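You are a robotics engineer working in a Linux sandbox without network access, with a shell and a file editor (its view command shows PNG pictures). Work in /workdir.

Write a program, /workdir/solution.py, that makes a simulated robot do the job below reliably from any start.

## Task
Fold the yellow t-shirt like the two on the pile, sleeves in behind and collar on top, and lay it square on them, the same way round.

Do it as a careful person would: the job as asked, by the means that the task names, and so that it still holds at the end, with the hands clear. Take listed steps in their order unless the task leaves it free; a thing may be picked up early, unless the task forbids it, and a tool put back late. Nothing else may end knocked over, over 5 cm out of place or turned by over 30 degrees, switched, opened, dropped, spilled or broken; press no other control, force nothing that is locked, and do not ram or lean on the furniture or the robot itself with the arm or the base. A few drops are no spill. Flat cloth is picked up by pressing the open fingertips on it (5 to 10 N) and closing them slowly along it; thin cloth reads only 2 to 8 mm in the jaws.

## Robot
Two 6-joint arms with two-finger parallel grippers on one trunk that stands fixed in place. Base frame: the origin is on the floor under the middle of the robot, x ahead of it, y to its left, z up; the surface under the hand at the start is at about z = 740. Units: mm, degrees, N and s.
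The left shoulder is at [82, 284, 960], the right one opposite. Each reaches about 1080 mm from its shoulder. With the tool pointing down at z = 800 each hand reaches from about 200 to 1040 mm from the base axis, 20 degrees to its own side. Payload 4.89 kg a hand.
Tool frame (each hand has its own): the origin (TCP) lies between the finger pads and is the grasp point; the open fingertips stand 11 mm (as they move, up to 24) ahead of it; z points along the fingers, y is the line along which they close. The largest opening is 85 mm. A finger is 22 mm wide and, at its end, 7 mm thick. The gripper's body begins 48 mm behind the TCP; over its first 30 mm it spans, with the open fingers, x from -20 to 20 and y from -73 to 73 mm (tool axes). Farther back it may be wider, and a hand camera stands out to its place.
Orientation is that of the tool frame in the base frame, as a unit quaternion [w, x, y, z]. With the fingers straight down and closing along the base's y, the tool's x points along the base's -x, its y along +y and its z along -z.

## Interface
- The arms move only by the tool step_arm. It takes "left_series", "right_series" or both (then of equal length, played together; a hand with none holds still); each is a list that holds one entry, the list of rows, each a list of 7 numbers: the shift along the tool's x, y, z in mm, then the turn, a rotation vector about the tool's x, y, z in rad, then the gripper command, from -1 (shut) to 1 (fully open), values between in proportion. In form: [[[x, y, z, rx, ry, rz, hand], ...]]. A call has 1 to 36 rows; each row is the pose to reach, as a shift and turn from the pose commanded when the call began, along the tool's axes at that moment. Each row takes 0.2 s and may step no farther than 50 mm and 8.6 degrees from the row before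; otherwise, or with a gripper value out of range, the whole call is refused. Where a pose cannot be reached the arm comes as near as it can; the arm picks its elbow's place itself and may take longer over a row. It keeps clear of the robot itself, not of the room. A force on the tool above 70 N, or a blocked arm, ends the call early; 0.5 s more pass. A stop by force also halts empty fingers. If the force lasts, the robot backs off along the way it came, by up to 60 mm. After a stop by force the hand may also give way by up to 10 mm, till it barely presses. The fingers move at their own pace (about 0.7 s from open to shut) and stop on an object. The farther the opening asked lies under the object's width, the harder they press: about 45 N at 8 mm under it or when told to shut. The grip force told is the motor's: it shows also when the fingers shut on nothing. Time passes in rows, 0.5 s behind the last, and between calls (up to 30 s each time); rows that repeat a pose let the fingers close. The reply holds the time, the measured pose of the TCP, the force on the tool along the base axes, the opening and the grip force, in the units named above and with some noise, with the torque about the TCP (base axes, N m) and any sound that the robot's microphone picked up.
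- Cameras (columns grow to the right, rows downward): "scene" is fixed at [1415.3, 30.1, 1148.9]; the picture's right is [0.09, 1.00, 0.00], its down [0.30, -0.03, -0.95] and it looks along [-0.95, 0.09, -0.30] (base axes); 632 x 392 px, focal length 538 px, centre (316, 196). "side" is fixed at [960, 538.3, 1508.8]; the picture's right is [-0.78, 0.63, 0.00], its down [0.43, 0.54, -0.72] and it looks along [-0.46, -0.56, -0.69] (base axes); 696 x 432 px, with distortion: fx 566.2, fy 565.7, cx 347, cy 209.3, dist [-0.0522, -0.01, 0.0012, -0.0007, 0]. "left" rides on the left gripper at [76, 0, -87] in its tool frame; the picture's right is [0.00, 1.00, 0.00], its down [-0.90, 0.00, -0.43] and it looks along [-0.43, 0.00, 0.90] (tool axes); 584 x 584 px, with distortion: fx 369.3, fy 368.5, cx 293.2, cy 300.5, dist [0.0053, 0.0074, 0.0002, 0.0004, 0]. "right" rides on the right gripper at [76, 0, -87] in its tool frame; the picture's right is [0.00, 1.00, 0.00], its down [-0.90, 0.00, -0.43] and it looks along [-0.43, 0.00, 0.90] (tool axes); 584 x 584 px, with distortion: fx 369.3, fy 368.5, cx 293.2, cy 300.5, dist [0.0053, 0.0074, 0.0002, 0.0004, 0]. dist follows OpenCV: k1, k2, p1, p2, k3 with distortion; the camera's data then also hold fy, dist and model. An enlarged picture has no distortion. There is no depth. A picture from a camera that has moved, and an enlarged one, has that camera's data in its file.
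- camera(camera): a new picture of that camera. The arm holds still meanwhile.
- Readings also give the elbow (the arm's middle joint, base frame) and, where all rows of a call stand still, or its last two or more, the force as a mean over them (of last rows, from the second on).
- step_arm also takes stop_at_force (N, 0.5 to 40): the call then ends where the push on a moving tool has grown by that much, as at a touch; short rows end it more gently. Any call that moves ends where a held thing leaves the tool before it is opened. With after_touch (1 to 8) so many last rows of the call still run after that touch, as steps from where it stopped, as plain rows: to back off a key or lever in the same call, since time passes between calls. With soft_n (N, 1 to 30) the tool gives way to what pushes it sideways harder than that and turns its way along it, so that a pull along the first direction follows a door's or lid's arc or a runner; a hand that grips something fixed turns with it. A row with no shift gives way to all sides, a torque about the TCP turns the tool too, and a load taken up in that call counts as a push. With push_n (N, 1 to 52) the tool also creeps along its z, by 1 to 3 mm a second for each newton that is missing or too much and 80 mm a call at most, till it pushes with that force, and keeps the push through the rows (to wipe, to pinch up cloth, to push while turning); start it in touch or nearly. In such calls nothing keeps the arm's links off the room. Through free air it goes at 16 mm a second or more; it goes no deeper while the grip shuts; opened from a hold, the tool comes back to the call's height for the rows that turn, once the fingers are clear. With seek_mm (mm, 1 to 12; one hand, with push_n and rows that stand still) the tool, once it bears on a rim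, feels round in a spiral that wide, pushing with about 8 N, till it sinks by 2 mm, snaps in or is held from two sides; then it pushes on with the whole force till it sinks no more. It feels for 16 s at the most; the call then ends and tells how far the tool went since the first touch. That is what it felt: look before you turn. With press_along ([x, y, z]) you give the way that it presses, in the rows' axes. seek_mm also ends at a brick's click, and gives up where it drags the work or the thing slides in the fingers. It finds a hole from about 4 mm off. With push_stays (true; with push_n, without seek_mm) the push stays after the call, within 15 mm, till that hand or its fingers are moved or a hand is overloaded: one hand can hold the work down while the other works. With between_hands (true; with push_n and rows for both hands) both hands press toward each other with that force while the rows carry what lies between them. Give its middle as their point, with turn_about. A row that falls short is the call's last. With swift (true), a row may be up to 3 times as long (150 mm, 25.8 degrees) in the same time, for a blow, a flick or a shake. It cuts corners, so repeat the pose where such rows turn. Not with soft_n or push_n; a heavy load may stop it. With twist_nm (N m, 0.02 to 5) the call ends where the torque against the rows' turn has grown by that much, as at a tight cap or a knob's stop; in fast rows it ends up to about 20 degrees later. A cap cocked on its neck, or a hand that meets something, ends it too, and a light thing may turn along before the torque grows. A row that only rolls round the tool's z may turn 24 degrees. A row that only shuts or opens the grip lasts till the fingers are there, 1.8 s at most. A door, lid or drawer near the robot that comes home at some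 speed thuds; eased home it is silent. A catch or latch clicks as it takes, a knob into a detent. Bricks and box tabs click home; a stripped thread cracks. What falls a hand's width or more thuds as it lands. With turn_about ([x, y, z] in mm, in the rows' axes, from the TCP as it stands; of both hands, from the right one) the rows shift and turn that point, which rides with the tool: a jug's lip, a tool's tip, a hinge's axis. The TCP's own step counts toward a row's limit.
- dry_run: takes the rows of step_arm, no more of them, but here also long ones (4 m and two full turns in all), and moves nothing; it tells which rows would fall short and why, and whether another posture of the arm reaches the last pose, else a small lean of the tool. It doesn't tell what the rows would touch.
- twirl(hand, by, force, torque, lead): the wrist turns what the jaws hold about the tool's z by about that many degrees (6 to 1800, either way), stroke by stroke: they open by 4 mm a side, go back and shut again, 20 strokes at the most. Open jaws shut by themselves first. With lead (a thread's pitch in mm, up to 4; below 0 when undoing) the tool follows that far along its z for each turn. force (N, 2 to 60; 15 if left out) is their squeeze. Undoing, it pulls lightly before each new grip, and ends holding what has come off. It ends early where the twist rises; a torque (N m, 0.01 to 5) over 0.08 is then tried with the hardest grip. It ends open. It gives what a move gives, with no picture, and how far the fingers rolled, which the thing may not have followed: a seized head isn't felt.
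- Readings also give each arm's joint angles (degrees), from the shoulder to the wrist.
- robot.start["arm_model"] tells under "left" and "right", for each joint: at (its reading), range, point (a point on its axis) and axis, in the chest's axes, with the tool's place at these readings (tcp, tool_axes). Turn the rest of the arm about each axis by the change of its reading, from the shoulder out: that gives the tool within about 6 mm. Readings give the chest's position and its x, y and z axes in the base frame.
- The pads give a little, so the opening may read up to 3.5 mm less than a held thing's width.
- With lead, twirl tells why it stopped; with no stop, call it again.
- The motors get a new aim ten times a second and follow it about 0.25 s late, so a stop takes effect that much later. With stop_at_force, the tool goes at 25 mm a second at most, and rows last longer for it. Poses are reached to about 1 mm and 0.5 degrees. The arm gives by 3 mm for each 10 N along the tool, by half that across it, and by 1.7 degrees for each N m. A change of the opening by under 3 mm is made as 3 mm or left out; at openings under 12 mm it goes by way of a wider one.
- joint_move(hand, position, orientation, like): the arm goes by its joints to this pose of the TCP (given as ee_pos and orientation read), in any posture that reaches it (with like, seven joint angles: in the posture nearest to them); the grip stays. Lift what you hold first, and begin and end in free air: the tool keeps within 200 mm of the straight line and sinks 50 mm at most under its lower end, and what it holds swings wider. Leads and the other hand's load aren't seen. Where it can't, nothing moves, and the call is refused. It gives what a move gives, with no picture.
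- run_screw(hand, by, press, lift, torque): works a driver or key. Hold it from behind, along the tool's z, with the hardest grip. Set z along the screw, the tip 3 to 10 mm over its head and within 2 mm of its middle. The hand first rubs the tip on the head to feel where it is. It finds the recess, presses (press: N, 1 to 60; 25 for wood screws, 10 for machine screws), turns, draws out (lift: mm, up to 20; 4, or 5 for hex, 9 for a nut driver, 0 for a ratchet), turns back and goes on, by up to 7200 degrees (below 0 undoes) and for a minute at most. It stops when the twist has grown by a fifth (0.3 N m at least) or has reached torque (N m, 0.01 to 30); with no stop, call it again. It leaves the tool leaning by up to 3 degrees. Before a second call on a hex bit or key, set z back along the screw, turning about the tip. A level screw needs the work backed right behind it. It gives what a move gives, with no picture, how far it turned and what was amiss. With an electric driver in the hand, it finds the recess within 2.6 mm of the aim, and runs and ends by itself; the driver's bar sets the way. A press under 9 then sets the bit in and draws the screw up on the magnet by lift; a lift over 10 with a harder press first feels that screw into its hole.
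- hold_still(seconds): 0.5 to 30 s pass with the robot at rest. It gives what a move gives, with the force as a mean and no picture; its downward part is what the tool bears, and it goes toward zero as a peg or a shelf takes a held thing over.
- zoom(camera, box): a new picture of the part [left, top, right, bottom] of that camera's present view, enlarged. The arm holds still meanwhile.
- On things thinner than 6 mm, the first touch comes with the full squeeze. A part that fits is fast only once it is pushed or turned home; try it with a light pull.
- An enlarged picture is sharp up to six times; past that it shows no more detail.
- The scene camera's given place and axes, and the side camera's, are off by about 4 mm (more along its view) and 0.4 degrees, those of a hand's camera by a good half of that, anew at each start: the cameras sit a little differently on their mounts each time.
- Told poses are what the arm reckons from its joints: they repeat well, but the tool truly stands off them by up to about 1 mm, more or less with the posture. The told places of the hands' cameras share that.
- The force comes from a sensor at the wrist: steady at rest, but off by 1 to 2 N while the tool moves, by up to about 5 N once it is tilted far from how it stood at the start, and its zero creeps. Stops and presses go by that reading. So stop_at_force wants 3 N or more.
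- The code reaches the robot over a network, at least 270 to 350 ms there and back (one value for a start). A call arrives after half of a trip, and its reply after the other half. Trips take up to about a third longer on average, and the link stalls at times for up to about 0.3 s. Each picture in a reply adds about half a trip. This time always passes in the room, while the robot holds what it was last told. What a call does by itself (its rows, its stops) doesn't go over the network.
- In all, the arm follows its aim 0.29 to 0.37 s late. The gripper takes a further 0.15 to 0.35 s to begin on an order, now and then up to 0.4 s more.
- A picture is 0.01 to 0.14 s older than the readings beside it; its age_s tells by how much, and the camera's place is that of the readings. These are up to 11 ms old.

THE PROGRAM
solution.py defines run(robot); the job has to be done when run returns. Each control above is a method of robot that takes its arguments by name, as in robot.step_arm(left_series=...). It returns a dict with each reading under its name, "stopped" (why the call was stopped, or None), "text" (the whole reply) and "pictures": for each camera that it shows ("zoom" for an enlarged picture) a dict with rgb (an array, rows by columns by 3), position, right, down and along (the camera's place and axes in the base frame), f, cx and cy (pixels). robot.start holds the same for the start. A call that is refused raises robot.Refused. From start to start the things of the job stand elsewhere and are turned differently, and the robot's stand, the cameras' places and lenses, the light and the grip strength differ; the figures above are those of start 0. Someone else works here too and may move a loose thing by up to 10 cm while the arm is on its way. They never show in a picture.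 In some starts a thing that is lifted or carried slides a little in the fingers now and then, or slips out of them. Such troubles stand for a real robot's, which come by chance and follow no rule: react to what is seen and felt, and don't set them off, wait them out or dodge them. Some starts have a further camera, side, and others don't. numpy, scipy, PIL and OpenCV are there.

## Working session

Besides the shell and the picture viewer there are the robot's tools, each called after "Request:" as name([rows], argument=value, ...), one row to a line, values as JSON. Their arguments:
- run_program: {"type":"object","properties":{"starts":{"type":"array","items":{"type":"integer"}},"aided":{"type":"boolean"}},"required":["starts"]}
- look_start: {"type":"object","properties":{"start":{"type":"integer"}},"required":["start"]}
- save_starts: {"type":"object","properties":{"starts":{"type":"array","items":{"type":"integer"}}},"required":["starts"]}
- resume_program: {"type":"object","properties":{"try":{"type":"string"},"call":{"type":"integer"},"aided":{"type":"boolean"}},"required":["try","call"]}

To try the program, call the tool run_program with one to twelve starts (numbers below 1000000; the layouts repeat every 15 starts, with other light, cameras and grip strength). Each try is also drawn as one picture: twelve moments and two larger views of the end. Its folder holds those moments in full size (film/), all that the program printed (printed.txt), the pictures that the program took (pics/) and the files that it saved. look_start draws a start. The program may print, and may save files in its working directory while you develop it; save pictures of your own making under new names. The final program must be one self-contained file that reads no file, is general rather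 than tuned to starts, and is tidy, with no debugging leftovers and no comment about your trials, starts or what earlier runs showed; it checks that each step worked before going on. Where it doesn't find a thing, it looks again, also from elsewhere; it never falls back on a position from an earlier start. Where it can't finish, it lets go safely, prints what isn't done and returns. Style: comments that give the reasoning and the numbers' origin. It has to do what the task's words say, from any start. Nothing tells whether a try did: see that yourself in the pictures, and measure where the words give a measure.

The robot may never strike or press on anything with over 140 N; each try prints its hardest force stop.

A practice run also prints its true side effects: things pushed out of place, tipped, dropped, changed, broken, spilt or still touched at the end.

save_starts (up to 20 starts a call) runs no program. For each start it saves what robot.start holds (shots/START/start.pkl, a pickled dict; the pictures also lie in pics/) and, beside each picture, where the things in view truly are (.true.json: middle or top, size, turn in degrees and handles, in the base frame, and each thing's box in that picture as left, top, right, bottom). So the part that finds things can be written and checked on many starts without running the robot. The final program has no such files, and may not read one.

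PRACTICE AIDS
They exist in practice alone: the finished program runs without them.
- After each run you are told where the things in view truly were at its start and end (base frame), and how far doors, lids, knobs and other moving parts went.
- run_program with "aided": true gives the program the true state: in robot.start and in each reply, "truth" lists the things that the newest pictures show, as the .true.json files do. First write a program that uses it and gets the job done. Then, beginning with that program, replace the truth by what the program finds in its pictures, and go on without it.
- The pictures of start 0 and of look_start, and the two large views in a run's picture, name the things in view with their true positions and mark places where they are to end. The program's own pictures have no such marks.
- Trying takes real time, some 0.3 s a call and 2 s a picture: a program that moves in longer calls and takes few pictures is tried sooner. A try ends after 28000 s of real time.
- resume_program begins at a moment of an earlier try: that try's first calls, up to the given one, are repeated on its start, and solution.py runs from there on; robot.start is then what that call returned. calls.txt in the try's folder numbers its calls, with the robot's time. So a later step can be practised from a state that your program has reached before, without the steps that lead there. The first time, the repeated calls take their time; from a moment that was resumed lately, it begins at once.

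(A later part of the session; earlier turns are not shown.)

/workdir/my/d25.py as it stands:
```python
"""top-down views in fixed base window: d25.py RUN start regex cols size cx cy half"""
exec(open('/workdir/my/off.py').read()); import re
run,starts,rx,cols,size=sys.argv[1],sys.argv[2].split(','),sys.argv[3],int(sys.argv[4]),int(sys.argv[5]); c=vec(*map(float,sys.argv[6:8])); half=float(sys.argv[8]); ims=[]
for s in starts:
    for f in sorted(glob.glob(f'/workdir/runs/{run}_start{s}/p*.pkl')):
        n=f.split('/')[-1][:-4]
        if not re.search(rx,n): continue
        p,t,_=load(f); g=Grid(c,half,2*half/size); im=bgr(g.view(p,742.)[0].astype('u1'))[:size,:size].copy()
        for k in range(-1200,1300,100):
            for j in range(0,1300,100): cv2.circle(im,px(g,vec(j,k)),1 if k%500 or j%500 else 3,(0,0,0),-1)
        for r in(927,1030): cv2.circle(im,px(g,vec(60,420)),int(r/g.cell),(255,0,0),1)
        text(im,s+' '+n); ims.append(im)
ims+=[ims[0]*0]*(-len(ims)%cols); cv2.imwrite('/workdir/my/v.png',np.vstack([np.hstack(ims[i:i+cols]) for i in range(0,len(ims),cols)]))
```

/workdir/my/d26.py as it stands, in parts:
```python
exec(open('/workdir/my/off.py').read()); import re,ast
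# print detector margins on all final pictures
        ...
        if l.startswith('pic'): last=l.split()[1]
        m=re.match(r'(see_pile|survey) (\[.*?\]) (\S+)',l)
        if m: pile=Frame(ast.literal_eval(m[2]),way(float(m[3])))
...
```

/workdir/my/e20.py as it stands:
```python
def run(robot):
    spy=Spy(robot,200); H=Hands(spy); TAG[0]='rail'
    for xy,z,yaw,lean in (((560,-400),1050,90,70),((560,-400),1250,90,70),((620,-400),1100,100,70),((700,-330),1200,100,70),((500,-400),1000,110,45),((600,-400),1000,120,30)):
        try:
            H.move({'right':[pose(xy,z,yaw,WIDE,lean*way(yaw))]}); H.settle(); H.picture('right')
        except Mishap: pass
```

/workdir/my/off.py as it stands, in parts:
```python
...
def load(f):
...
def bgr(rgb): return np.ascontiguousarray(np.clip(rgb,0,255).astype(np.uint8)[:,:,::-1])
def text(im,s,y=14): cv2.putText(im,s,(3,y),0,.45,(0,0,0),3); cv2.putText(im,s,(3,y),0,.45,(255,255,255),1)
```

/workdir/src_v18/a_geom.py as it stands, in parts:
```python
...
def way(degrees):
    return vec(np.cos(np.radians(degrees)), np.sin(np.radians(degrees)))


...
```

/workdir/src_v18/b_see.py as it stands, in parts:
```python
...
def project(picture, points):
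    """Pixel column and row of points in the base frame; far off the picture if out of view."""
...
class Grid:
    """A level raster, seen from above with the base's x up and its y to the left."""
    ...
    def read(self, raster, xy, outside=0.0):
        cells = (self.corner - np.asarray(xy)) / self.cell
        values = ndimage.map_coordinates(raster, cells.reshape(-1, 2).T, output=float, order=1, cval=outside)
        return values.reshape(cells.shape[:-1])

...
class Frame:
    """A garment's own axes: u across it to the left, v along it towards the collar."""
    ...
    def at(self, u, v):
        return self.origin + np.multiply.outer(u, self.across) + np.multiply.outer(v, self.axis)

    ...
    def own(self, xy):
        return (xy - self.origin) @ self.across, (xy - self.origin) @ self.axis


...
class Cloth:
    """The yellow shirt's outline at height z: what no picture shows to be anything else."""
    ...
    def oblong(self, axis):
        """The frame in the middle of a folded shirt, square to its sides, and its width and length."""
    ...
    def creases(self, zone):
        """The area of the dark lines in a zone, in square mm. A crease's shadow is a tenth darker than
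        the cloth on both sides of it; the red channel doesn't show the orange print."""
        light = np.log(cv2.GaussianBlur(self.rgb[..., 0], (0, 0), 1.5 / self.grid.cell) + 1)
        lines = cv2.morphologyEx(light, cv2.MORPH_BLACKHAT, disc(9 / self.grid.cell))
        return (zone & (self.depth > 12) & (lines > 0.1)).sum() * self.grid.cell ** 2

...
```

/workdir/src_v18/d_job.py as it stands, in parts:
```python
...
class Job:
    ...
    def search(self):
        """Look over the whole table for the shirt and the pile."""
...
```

View /workdir/my/v.png

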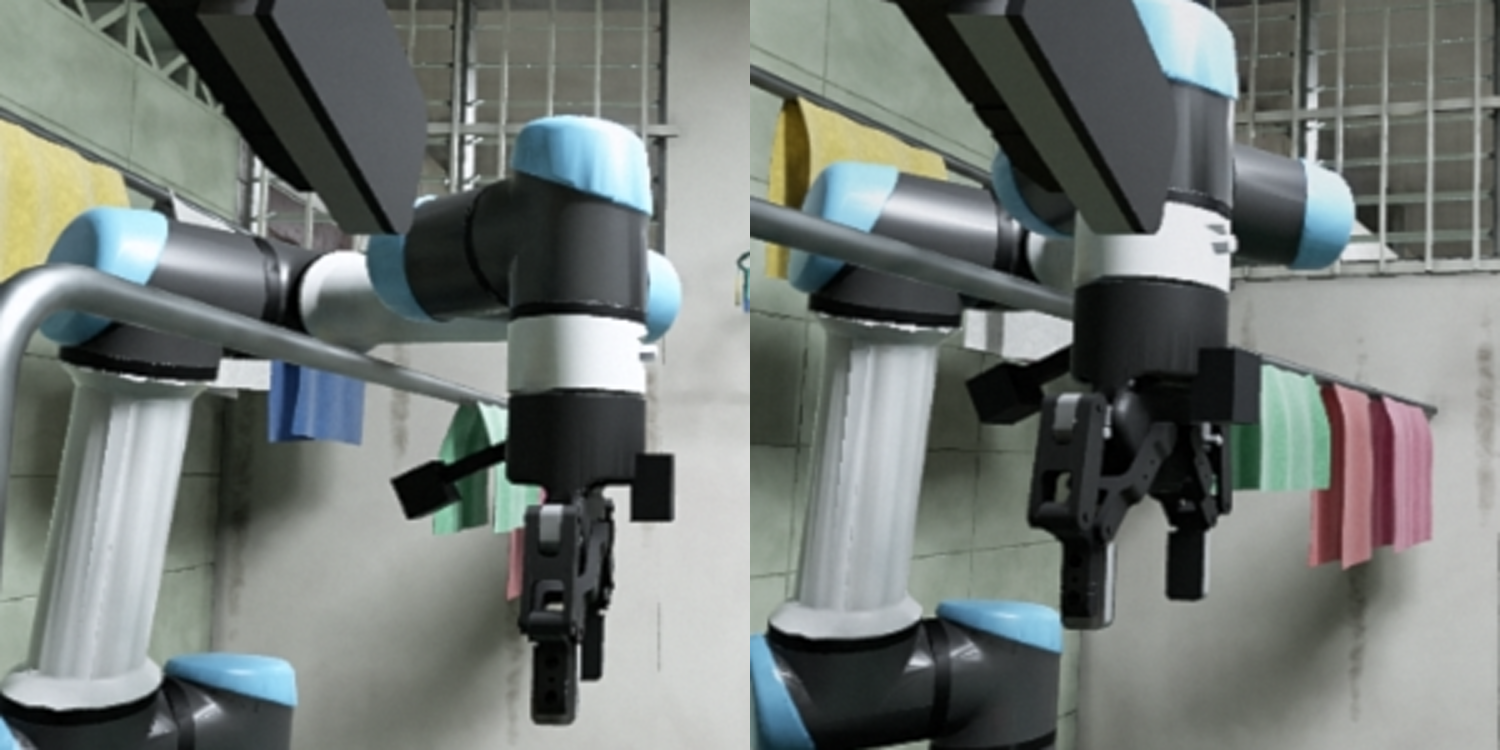

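```bash
cd /workdir; ls runs/018_start61/*.pkl | sed 's/.*\///' | tr '\n' ' '; rm -f my/v.png; python my/d25.py 018 61 "_o|_f" 6 330 620 -520 400
```

```text
p01_s.pkl p02_s.pkl p03_s.pkl p04_s.pkl p05_s.pkl p06_s.pkl p07_o.pkl p08_o.pkl p09_o.pkl p10_o.pkl p11_o.pkl p12_o.pkl p13_o.pkl p14_o.pkl p15_o.pkl p16_o.pkl p17_o.pkl p18_o.pkl p19_o.pkl p20_o.pkl p21_o.pkl p22_o.pkl p23_f.pkl p24_f.pkl p25_f.pkl p26_f.pkl p27_f.pkl 
```

View /workdir/my/v.png

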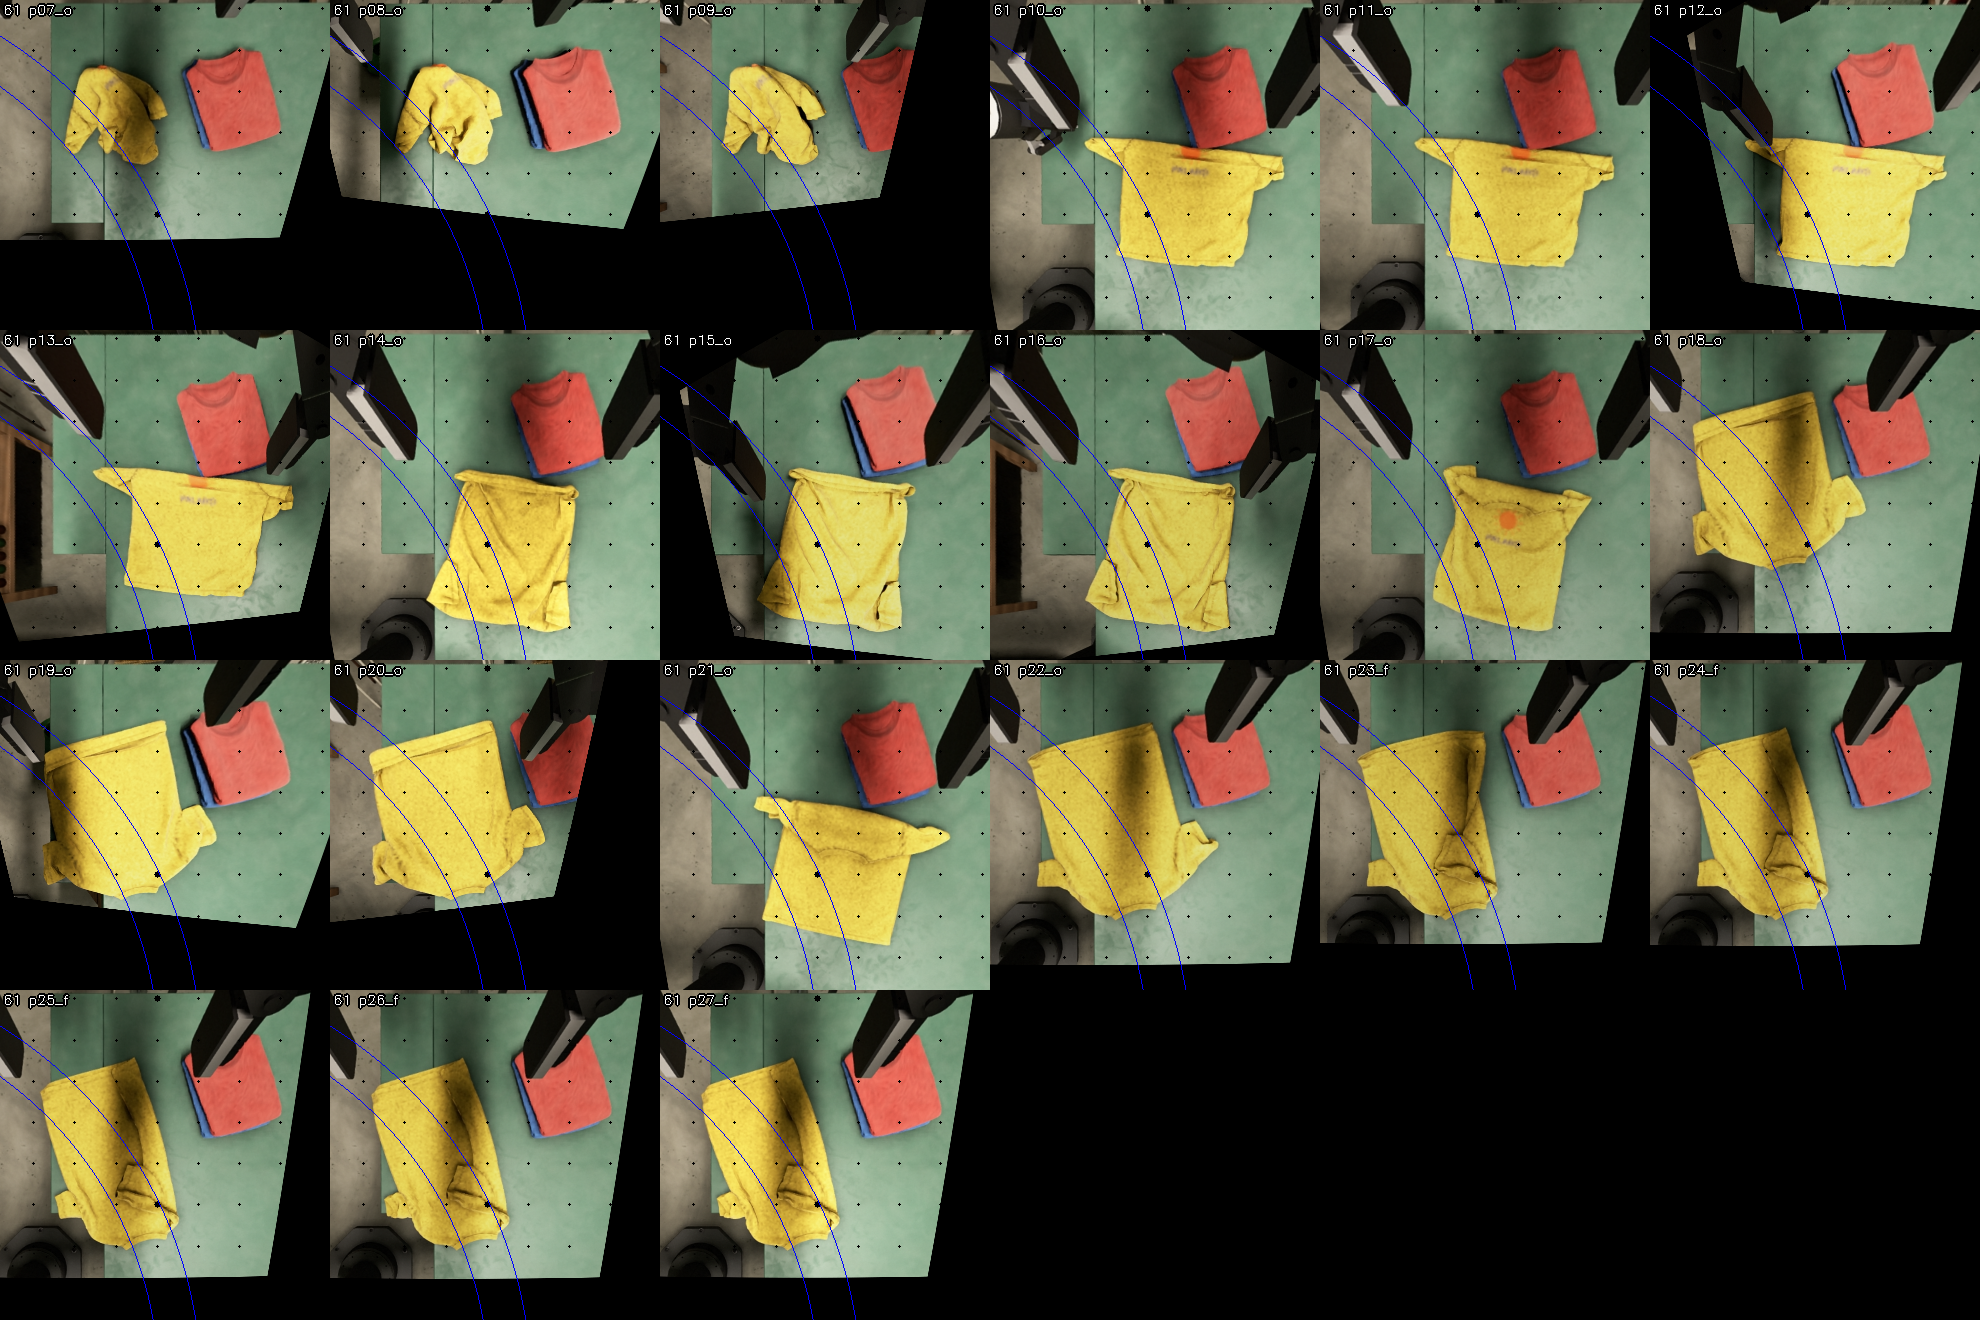

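```bash
cd /workdir; sed -n '/^pic p24/,$p' runs/018_start61/log.txt | cut -c1-150; sed -n '/^pic p22/,/^pic p23/p' runs/018_start61/log.txt | cut -c1-250 | head -3; rm -f my/v.png; python my/d25.py 018 46 "_o|_f" 7 280 620 -520 400
```

```text
pic p24_f #156 {'own_corners': [[777.0, -213.0, 752.0], [827.0, -392.0, 755.0], [512.0, -408.0, 762.0], [482.0, -246.0, 700.0]], 'neck': [415.0, -469.
fold ['right'] [np.float64(0.0)]
t=418.1 #157 real=32 | r24 [487, -315, 766] F=[-6.4, 1.2, 29.3] w=2.3 
t=422.7 #158 real=43 | r16 [517, -442, 852] F=[-0.6, -0.8, -0.1] w=22.2 
t=425.6 #159 real=7 | r8 [672, -384, 1196] F=[0.1, -0.5, -0.6] w=85.0 
pic p25_f #161 {'own_corners': [[780.0, -212.0, 731.0], [825.0, -390.0, 755.0], [519.0, -412.0, 767.0], [467.0, -280.0, 696.0]], 'neck': [415.0, -471.
fold ['right'] [np.float64(0.0)]
t=434.4 #162 real=34 | r24 [487, -328, 766] F=[-4.0, 1.0, 17.7] w=3.1 
t=439.3 #163 real=36 | r16 [516, -445, 852] F=[-0.6, -1.2, -0.8] w=22.2 
t=442.8 #164 real=7 | r8 [671, -388, 1194] F=[-0.1, 0.2, -1.2] w=85.0 
pic p26_f #166 {'own_corners': [[774.0, -212.0, 725.0], [823.0, -387.0, 755.0], [519.0, -414.0, 769.0], [469.0, -274.0, 697.0]], 'neck': [414.0, -472.
fold ['right'] [np.float64(0.0)]
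t=451.8 #167 real=26 | r24 [488, -335, 766] F=[-0.4, 0.3, 12.6] w=5.9 
t=456.4 #168 real=28 | r16 [515, -439, 852] F=[-0.4, -1.6, -0.6] w=21.4 
t=459.0 #169 real=4 | r8 [669, -387, 1196] F=[-0.4, -0.1, -1.1] w=84.6 
pic p27_f #171 {'own_corners': [[774.0, -212.0, 725.0], [823.0, -387.0, 755.0], [518.0, -416.0, 768.0], [466.0, -282.0, 698.0]], 'neck': [414.0, -473.
fold ['right'] [np.float64(0.0)]
time up
pic p22_o #146 {'own_corners': [[777.0, -213.0, 752.0], [864.0, -510.0, 753.0], [568.0, -666.0, 752.0], [482.0, -246.0, 700.0]], 'neck': [415.0, -469.0, 742.0], 'top_z': 766.0, 'lies_open': 0.94}
is_flat True 0.5 316.5 141.6 424.0
face_up False -166.2
```

View /workdir/my/v.png

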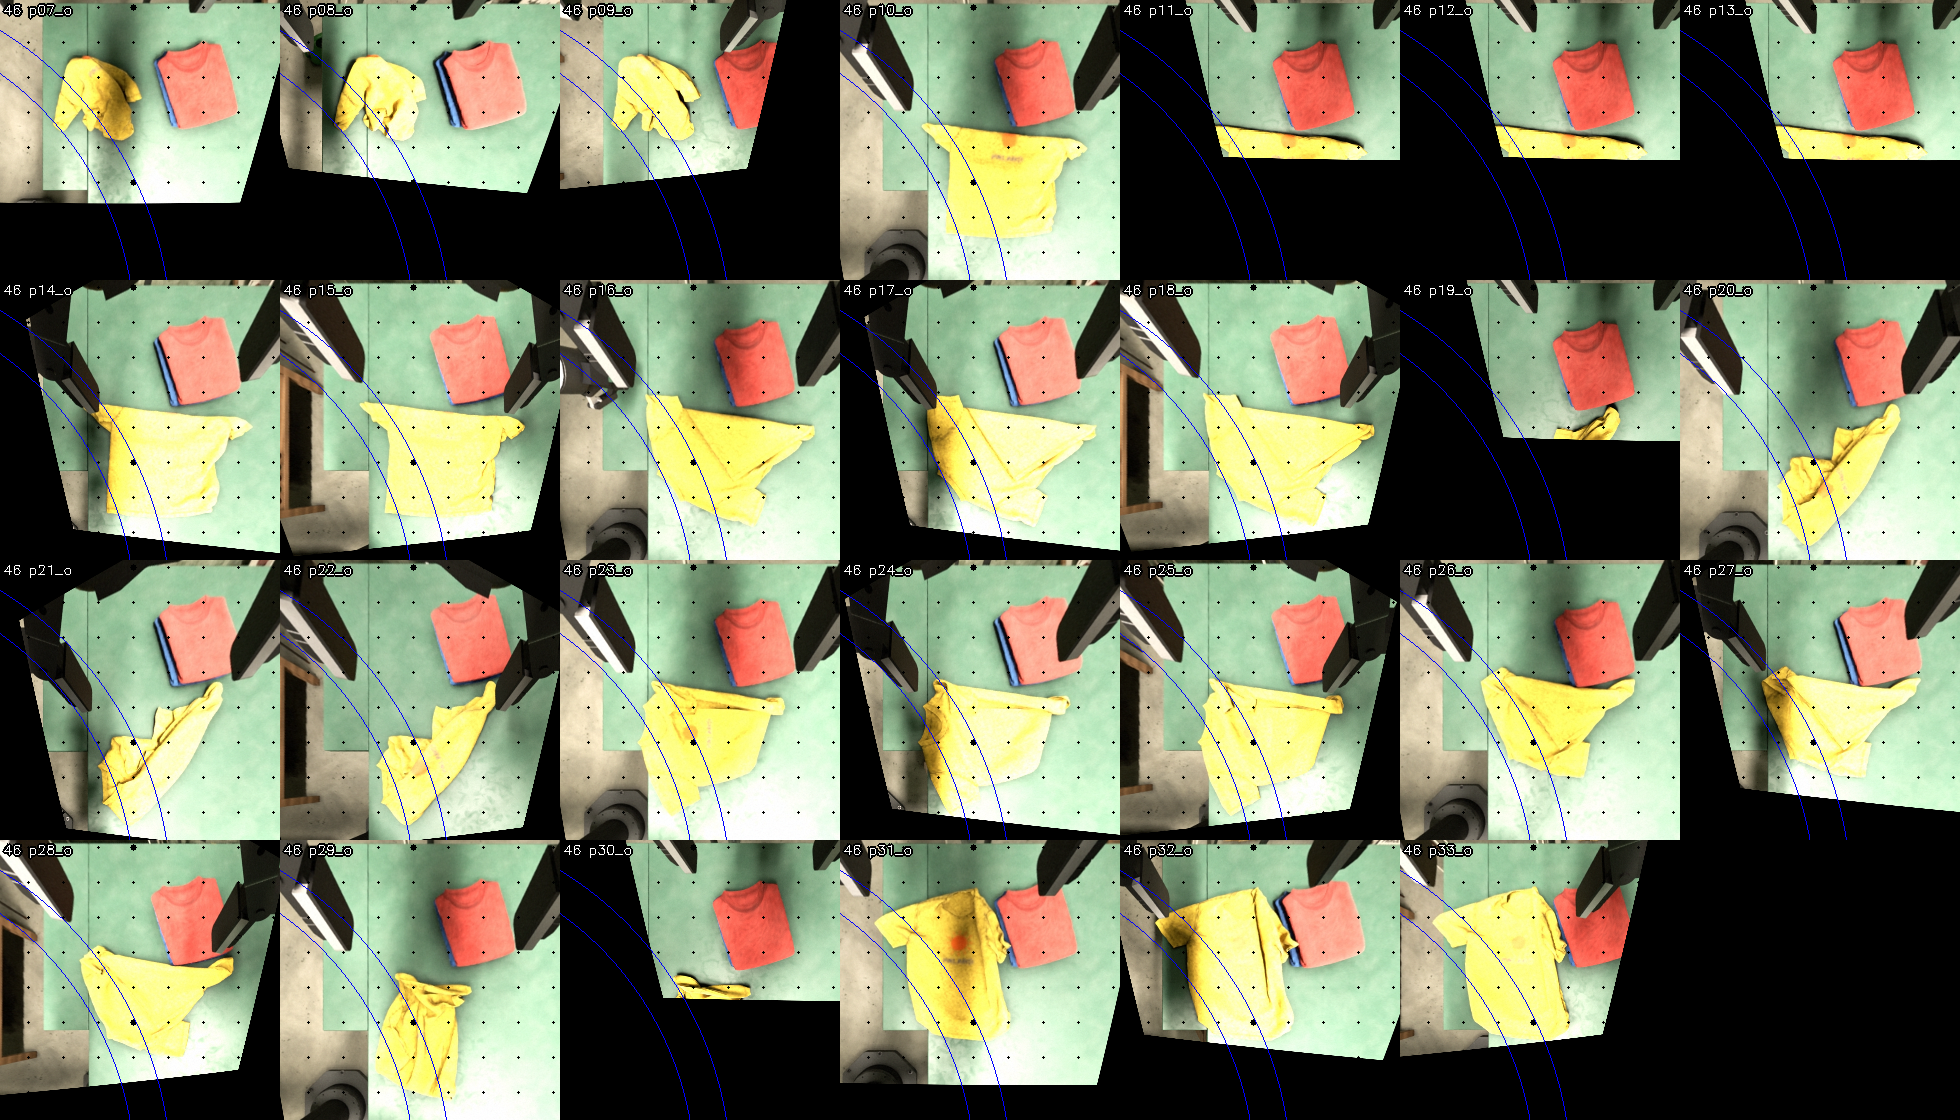

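```bash
cd /workdir; cat > my/d27.py <<'EOF'
exec(open('/workdir/my/off.py').read()); import re,ast
ims=[];R=[]
for d in sorted(glob.glob('/workdir/runs/01[678]_start*/')):
    last=pile=None
    for l in open(d+'log.txt'):
        if l.startswith('pic'): last=l.split()[1]
        m=re.match(r'(see_pile|survey) (\[.*?\]) (\S+)',l)
        if m: pile=Frame(ast.literal_eval(m[2]),way(float(m[3])))
        if l.startswith('fault'):
            p,t,D=load(d+last+'.pkl'); c=Cloth(Grid(pile.origin,400,2.0),[p],797.); f,w,L=c.oblong(pile.axis)
            if L>260: continue
            u,v=f.own(c.grid.xy); plain=(np.hypot(u/62,(v-L/2)/72)>1)&(v>38-L/2)
            nk=float(re.search(r'neck \[\S+, (\S+)\]',l)[1])
            prof=[c.run(f.at(x,0),f.axis)-L/2 for x in range(-80,81,10)]
            notch=min(max(prof[1:7]),max(prof[10:16]))-min(prof[6:11])
            R.append((t['top_z']-782,nk,d[14:-1],c.creases(plain),notch,int((c.rgb[...,0][c.mask]>252).mean()*100)))
            uu,vv=np.meshgrid(np.arange(120,-120,-1.1),np.arange(130,-130,-1.1)); xy=f.origin+uu[...,None]*f.across+vv[...,None]*f.axis
            cc,rr=project(p,np.dstack([xy,np.full(uu.shape,797.)])); im=cv2.remap(bgr(p['rgb']),cc.astype('f4'),rr.astype('f4'),cv2.INTER_CUBIC); text(im,'%s h%d n%d'%(d[15:-1].replace('_start',' '),R[-1][0],nk)); ims.append((R[-1][0],im))
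for r in sorted(R): print(r)
ims=[i for _,i in sorted(ims,key=lambda a:a[0])]; cols=8; ims+=[ims[0]*0]*(-len(ims)%cols); cv2.imwrite('/workdir/my/v.png',np.vstack([np.hstack(ims[i:i+cols]) for i in range(0,len(ims),cols)]))
EOF
python my/d27.py | sed 's/np.float64//g'
```

```text
(32.0, 72.0, '016_start18', (272.0), (5.0), 0)
(32.0, 102.0, '016_start25', (8.0), (14.0), 0)
(33.0, 83.0, '018_start44', (0.0), (10.0), 81)
(34.0, 94.0, '017_start38', (16.0), (16.0), 87)
(34.0, 101.0, '017_start39', (16.0), (11.0), 65)
(35.0, 87.0, '016_start24', (316.0), (8.0), 0)
(35.0, 94.0, '017_start32', (48.0), (11.0), 72)
(35.0, 95.0, '016_start15', (56.0), (11.0), 77)
(36.0, 98.0, '017_start33', (344.0), (16.0), 0)
(37.0, 71.0, '016_start29', (300.0), (0.0), 86)
(37.0, 94.0, '017_start41', (56.0), (13.0), 0)
(37.0, 101.0, '017_start30', (0.0), (18.0), 91)
(38.0, 67.0, '016_start19', (324.0), (8.0), 10)
(38.0, 79.0, '016_start28', (168.0), (0.0), 79)
(38.0, 94.0, '018_start57', (184.0), (5.0), 0)
(38.0, 96.0, '018_start49', (340.0), (4.0), 7)
(40.0, 99.0, '017_start28', (0.0), (15.0), 85)
(40.0, 103.0, '016_start23', (44.0), (6.0), 1)
(43.0, 74.0, '016_start17', (1156.0), (5.0), 67)
(43.0, 76.0, '016_start26', (620.0), (1.0), 0)
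(47.0, 101.0, '016_start20', (76.0), (9.0), 2)
(52.0, 47.0, '018_start50', (512.0), (0.0), 86)
(57.0, 41.0, '016_start22', (1288.0), (0.0), 70)
```

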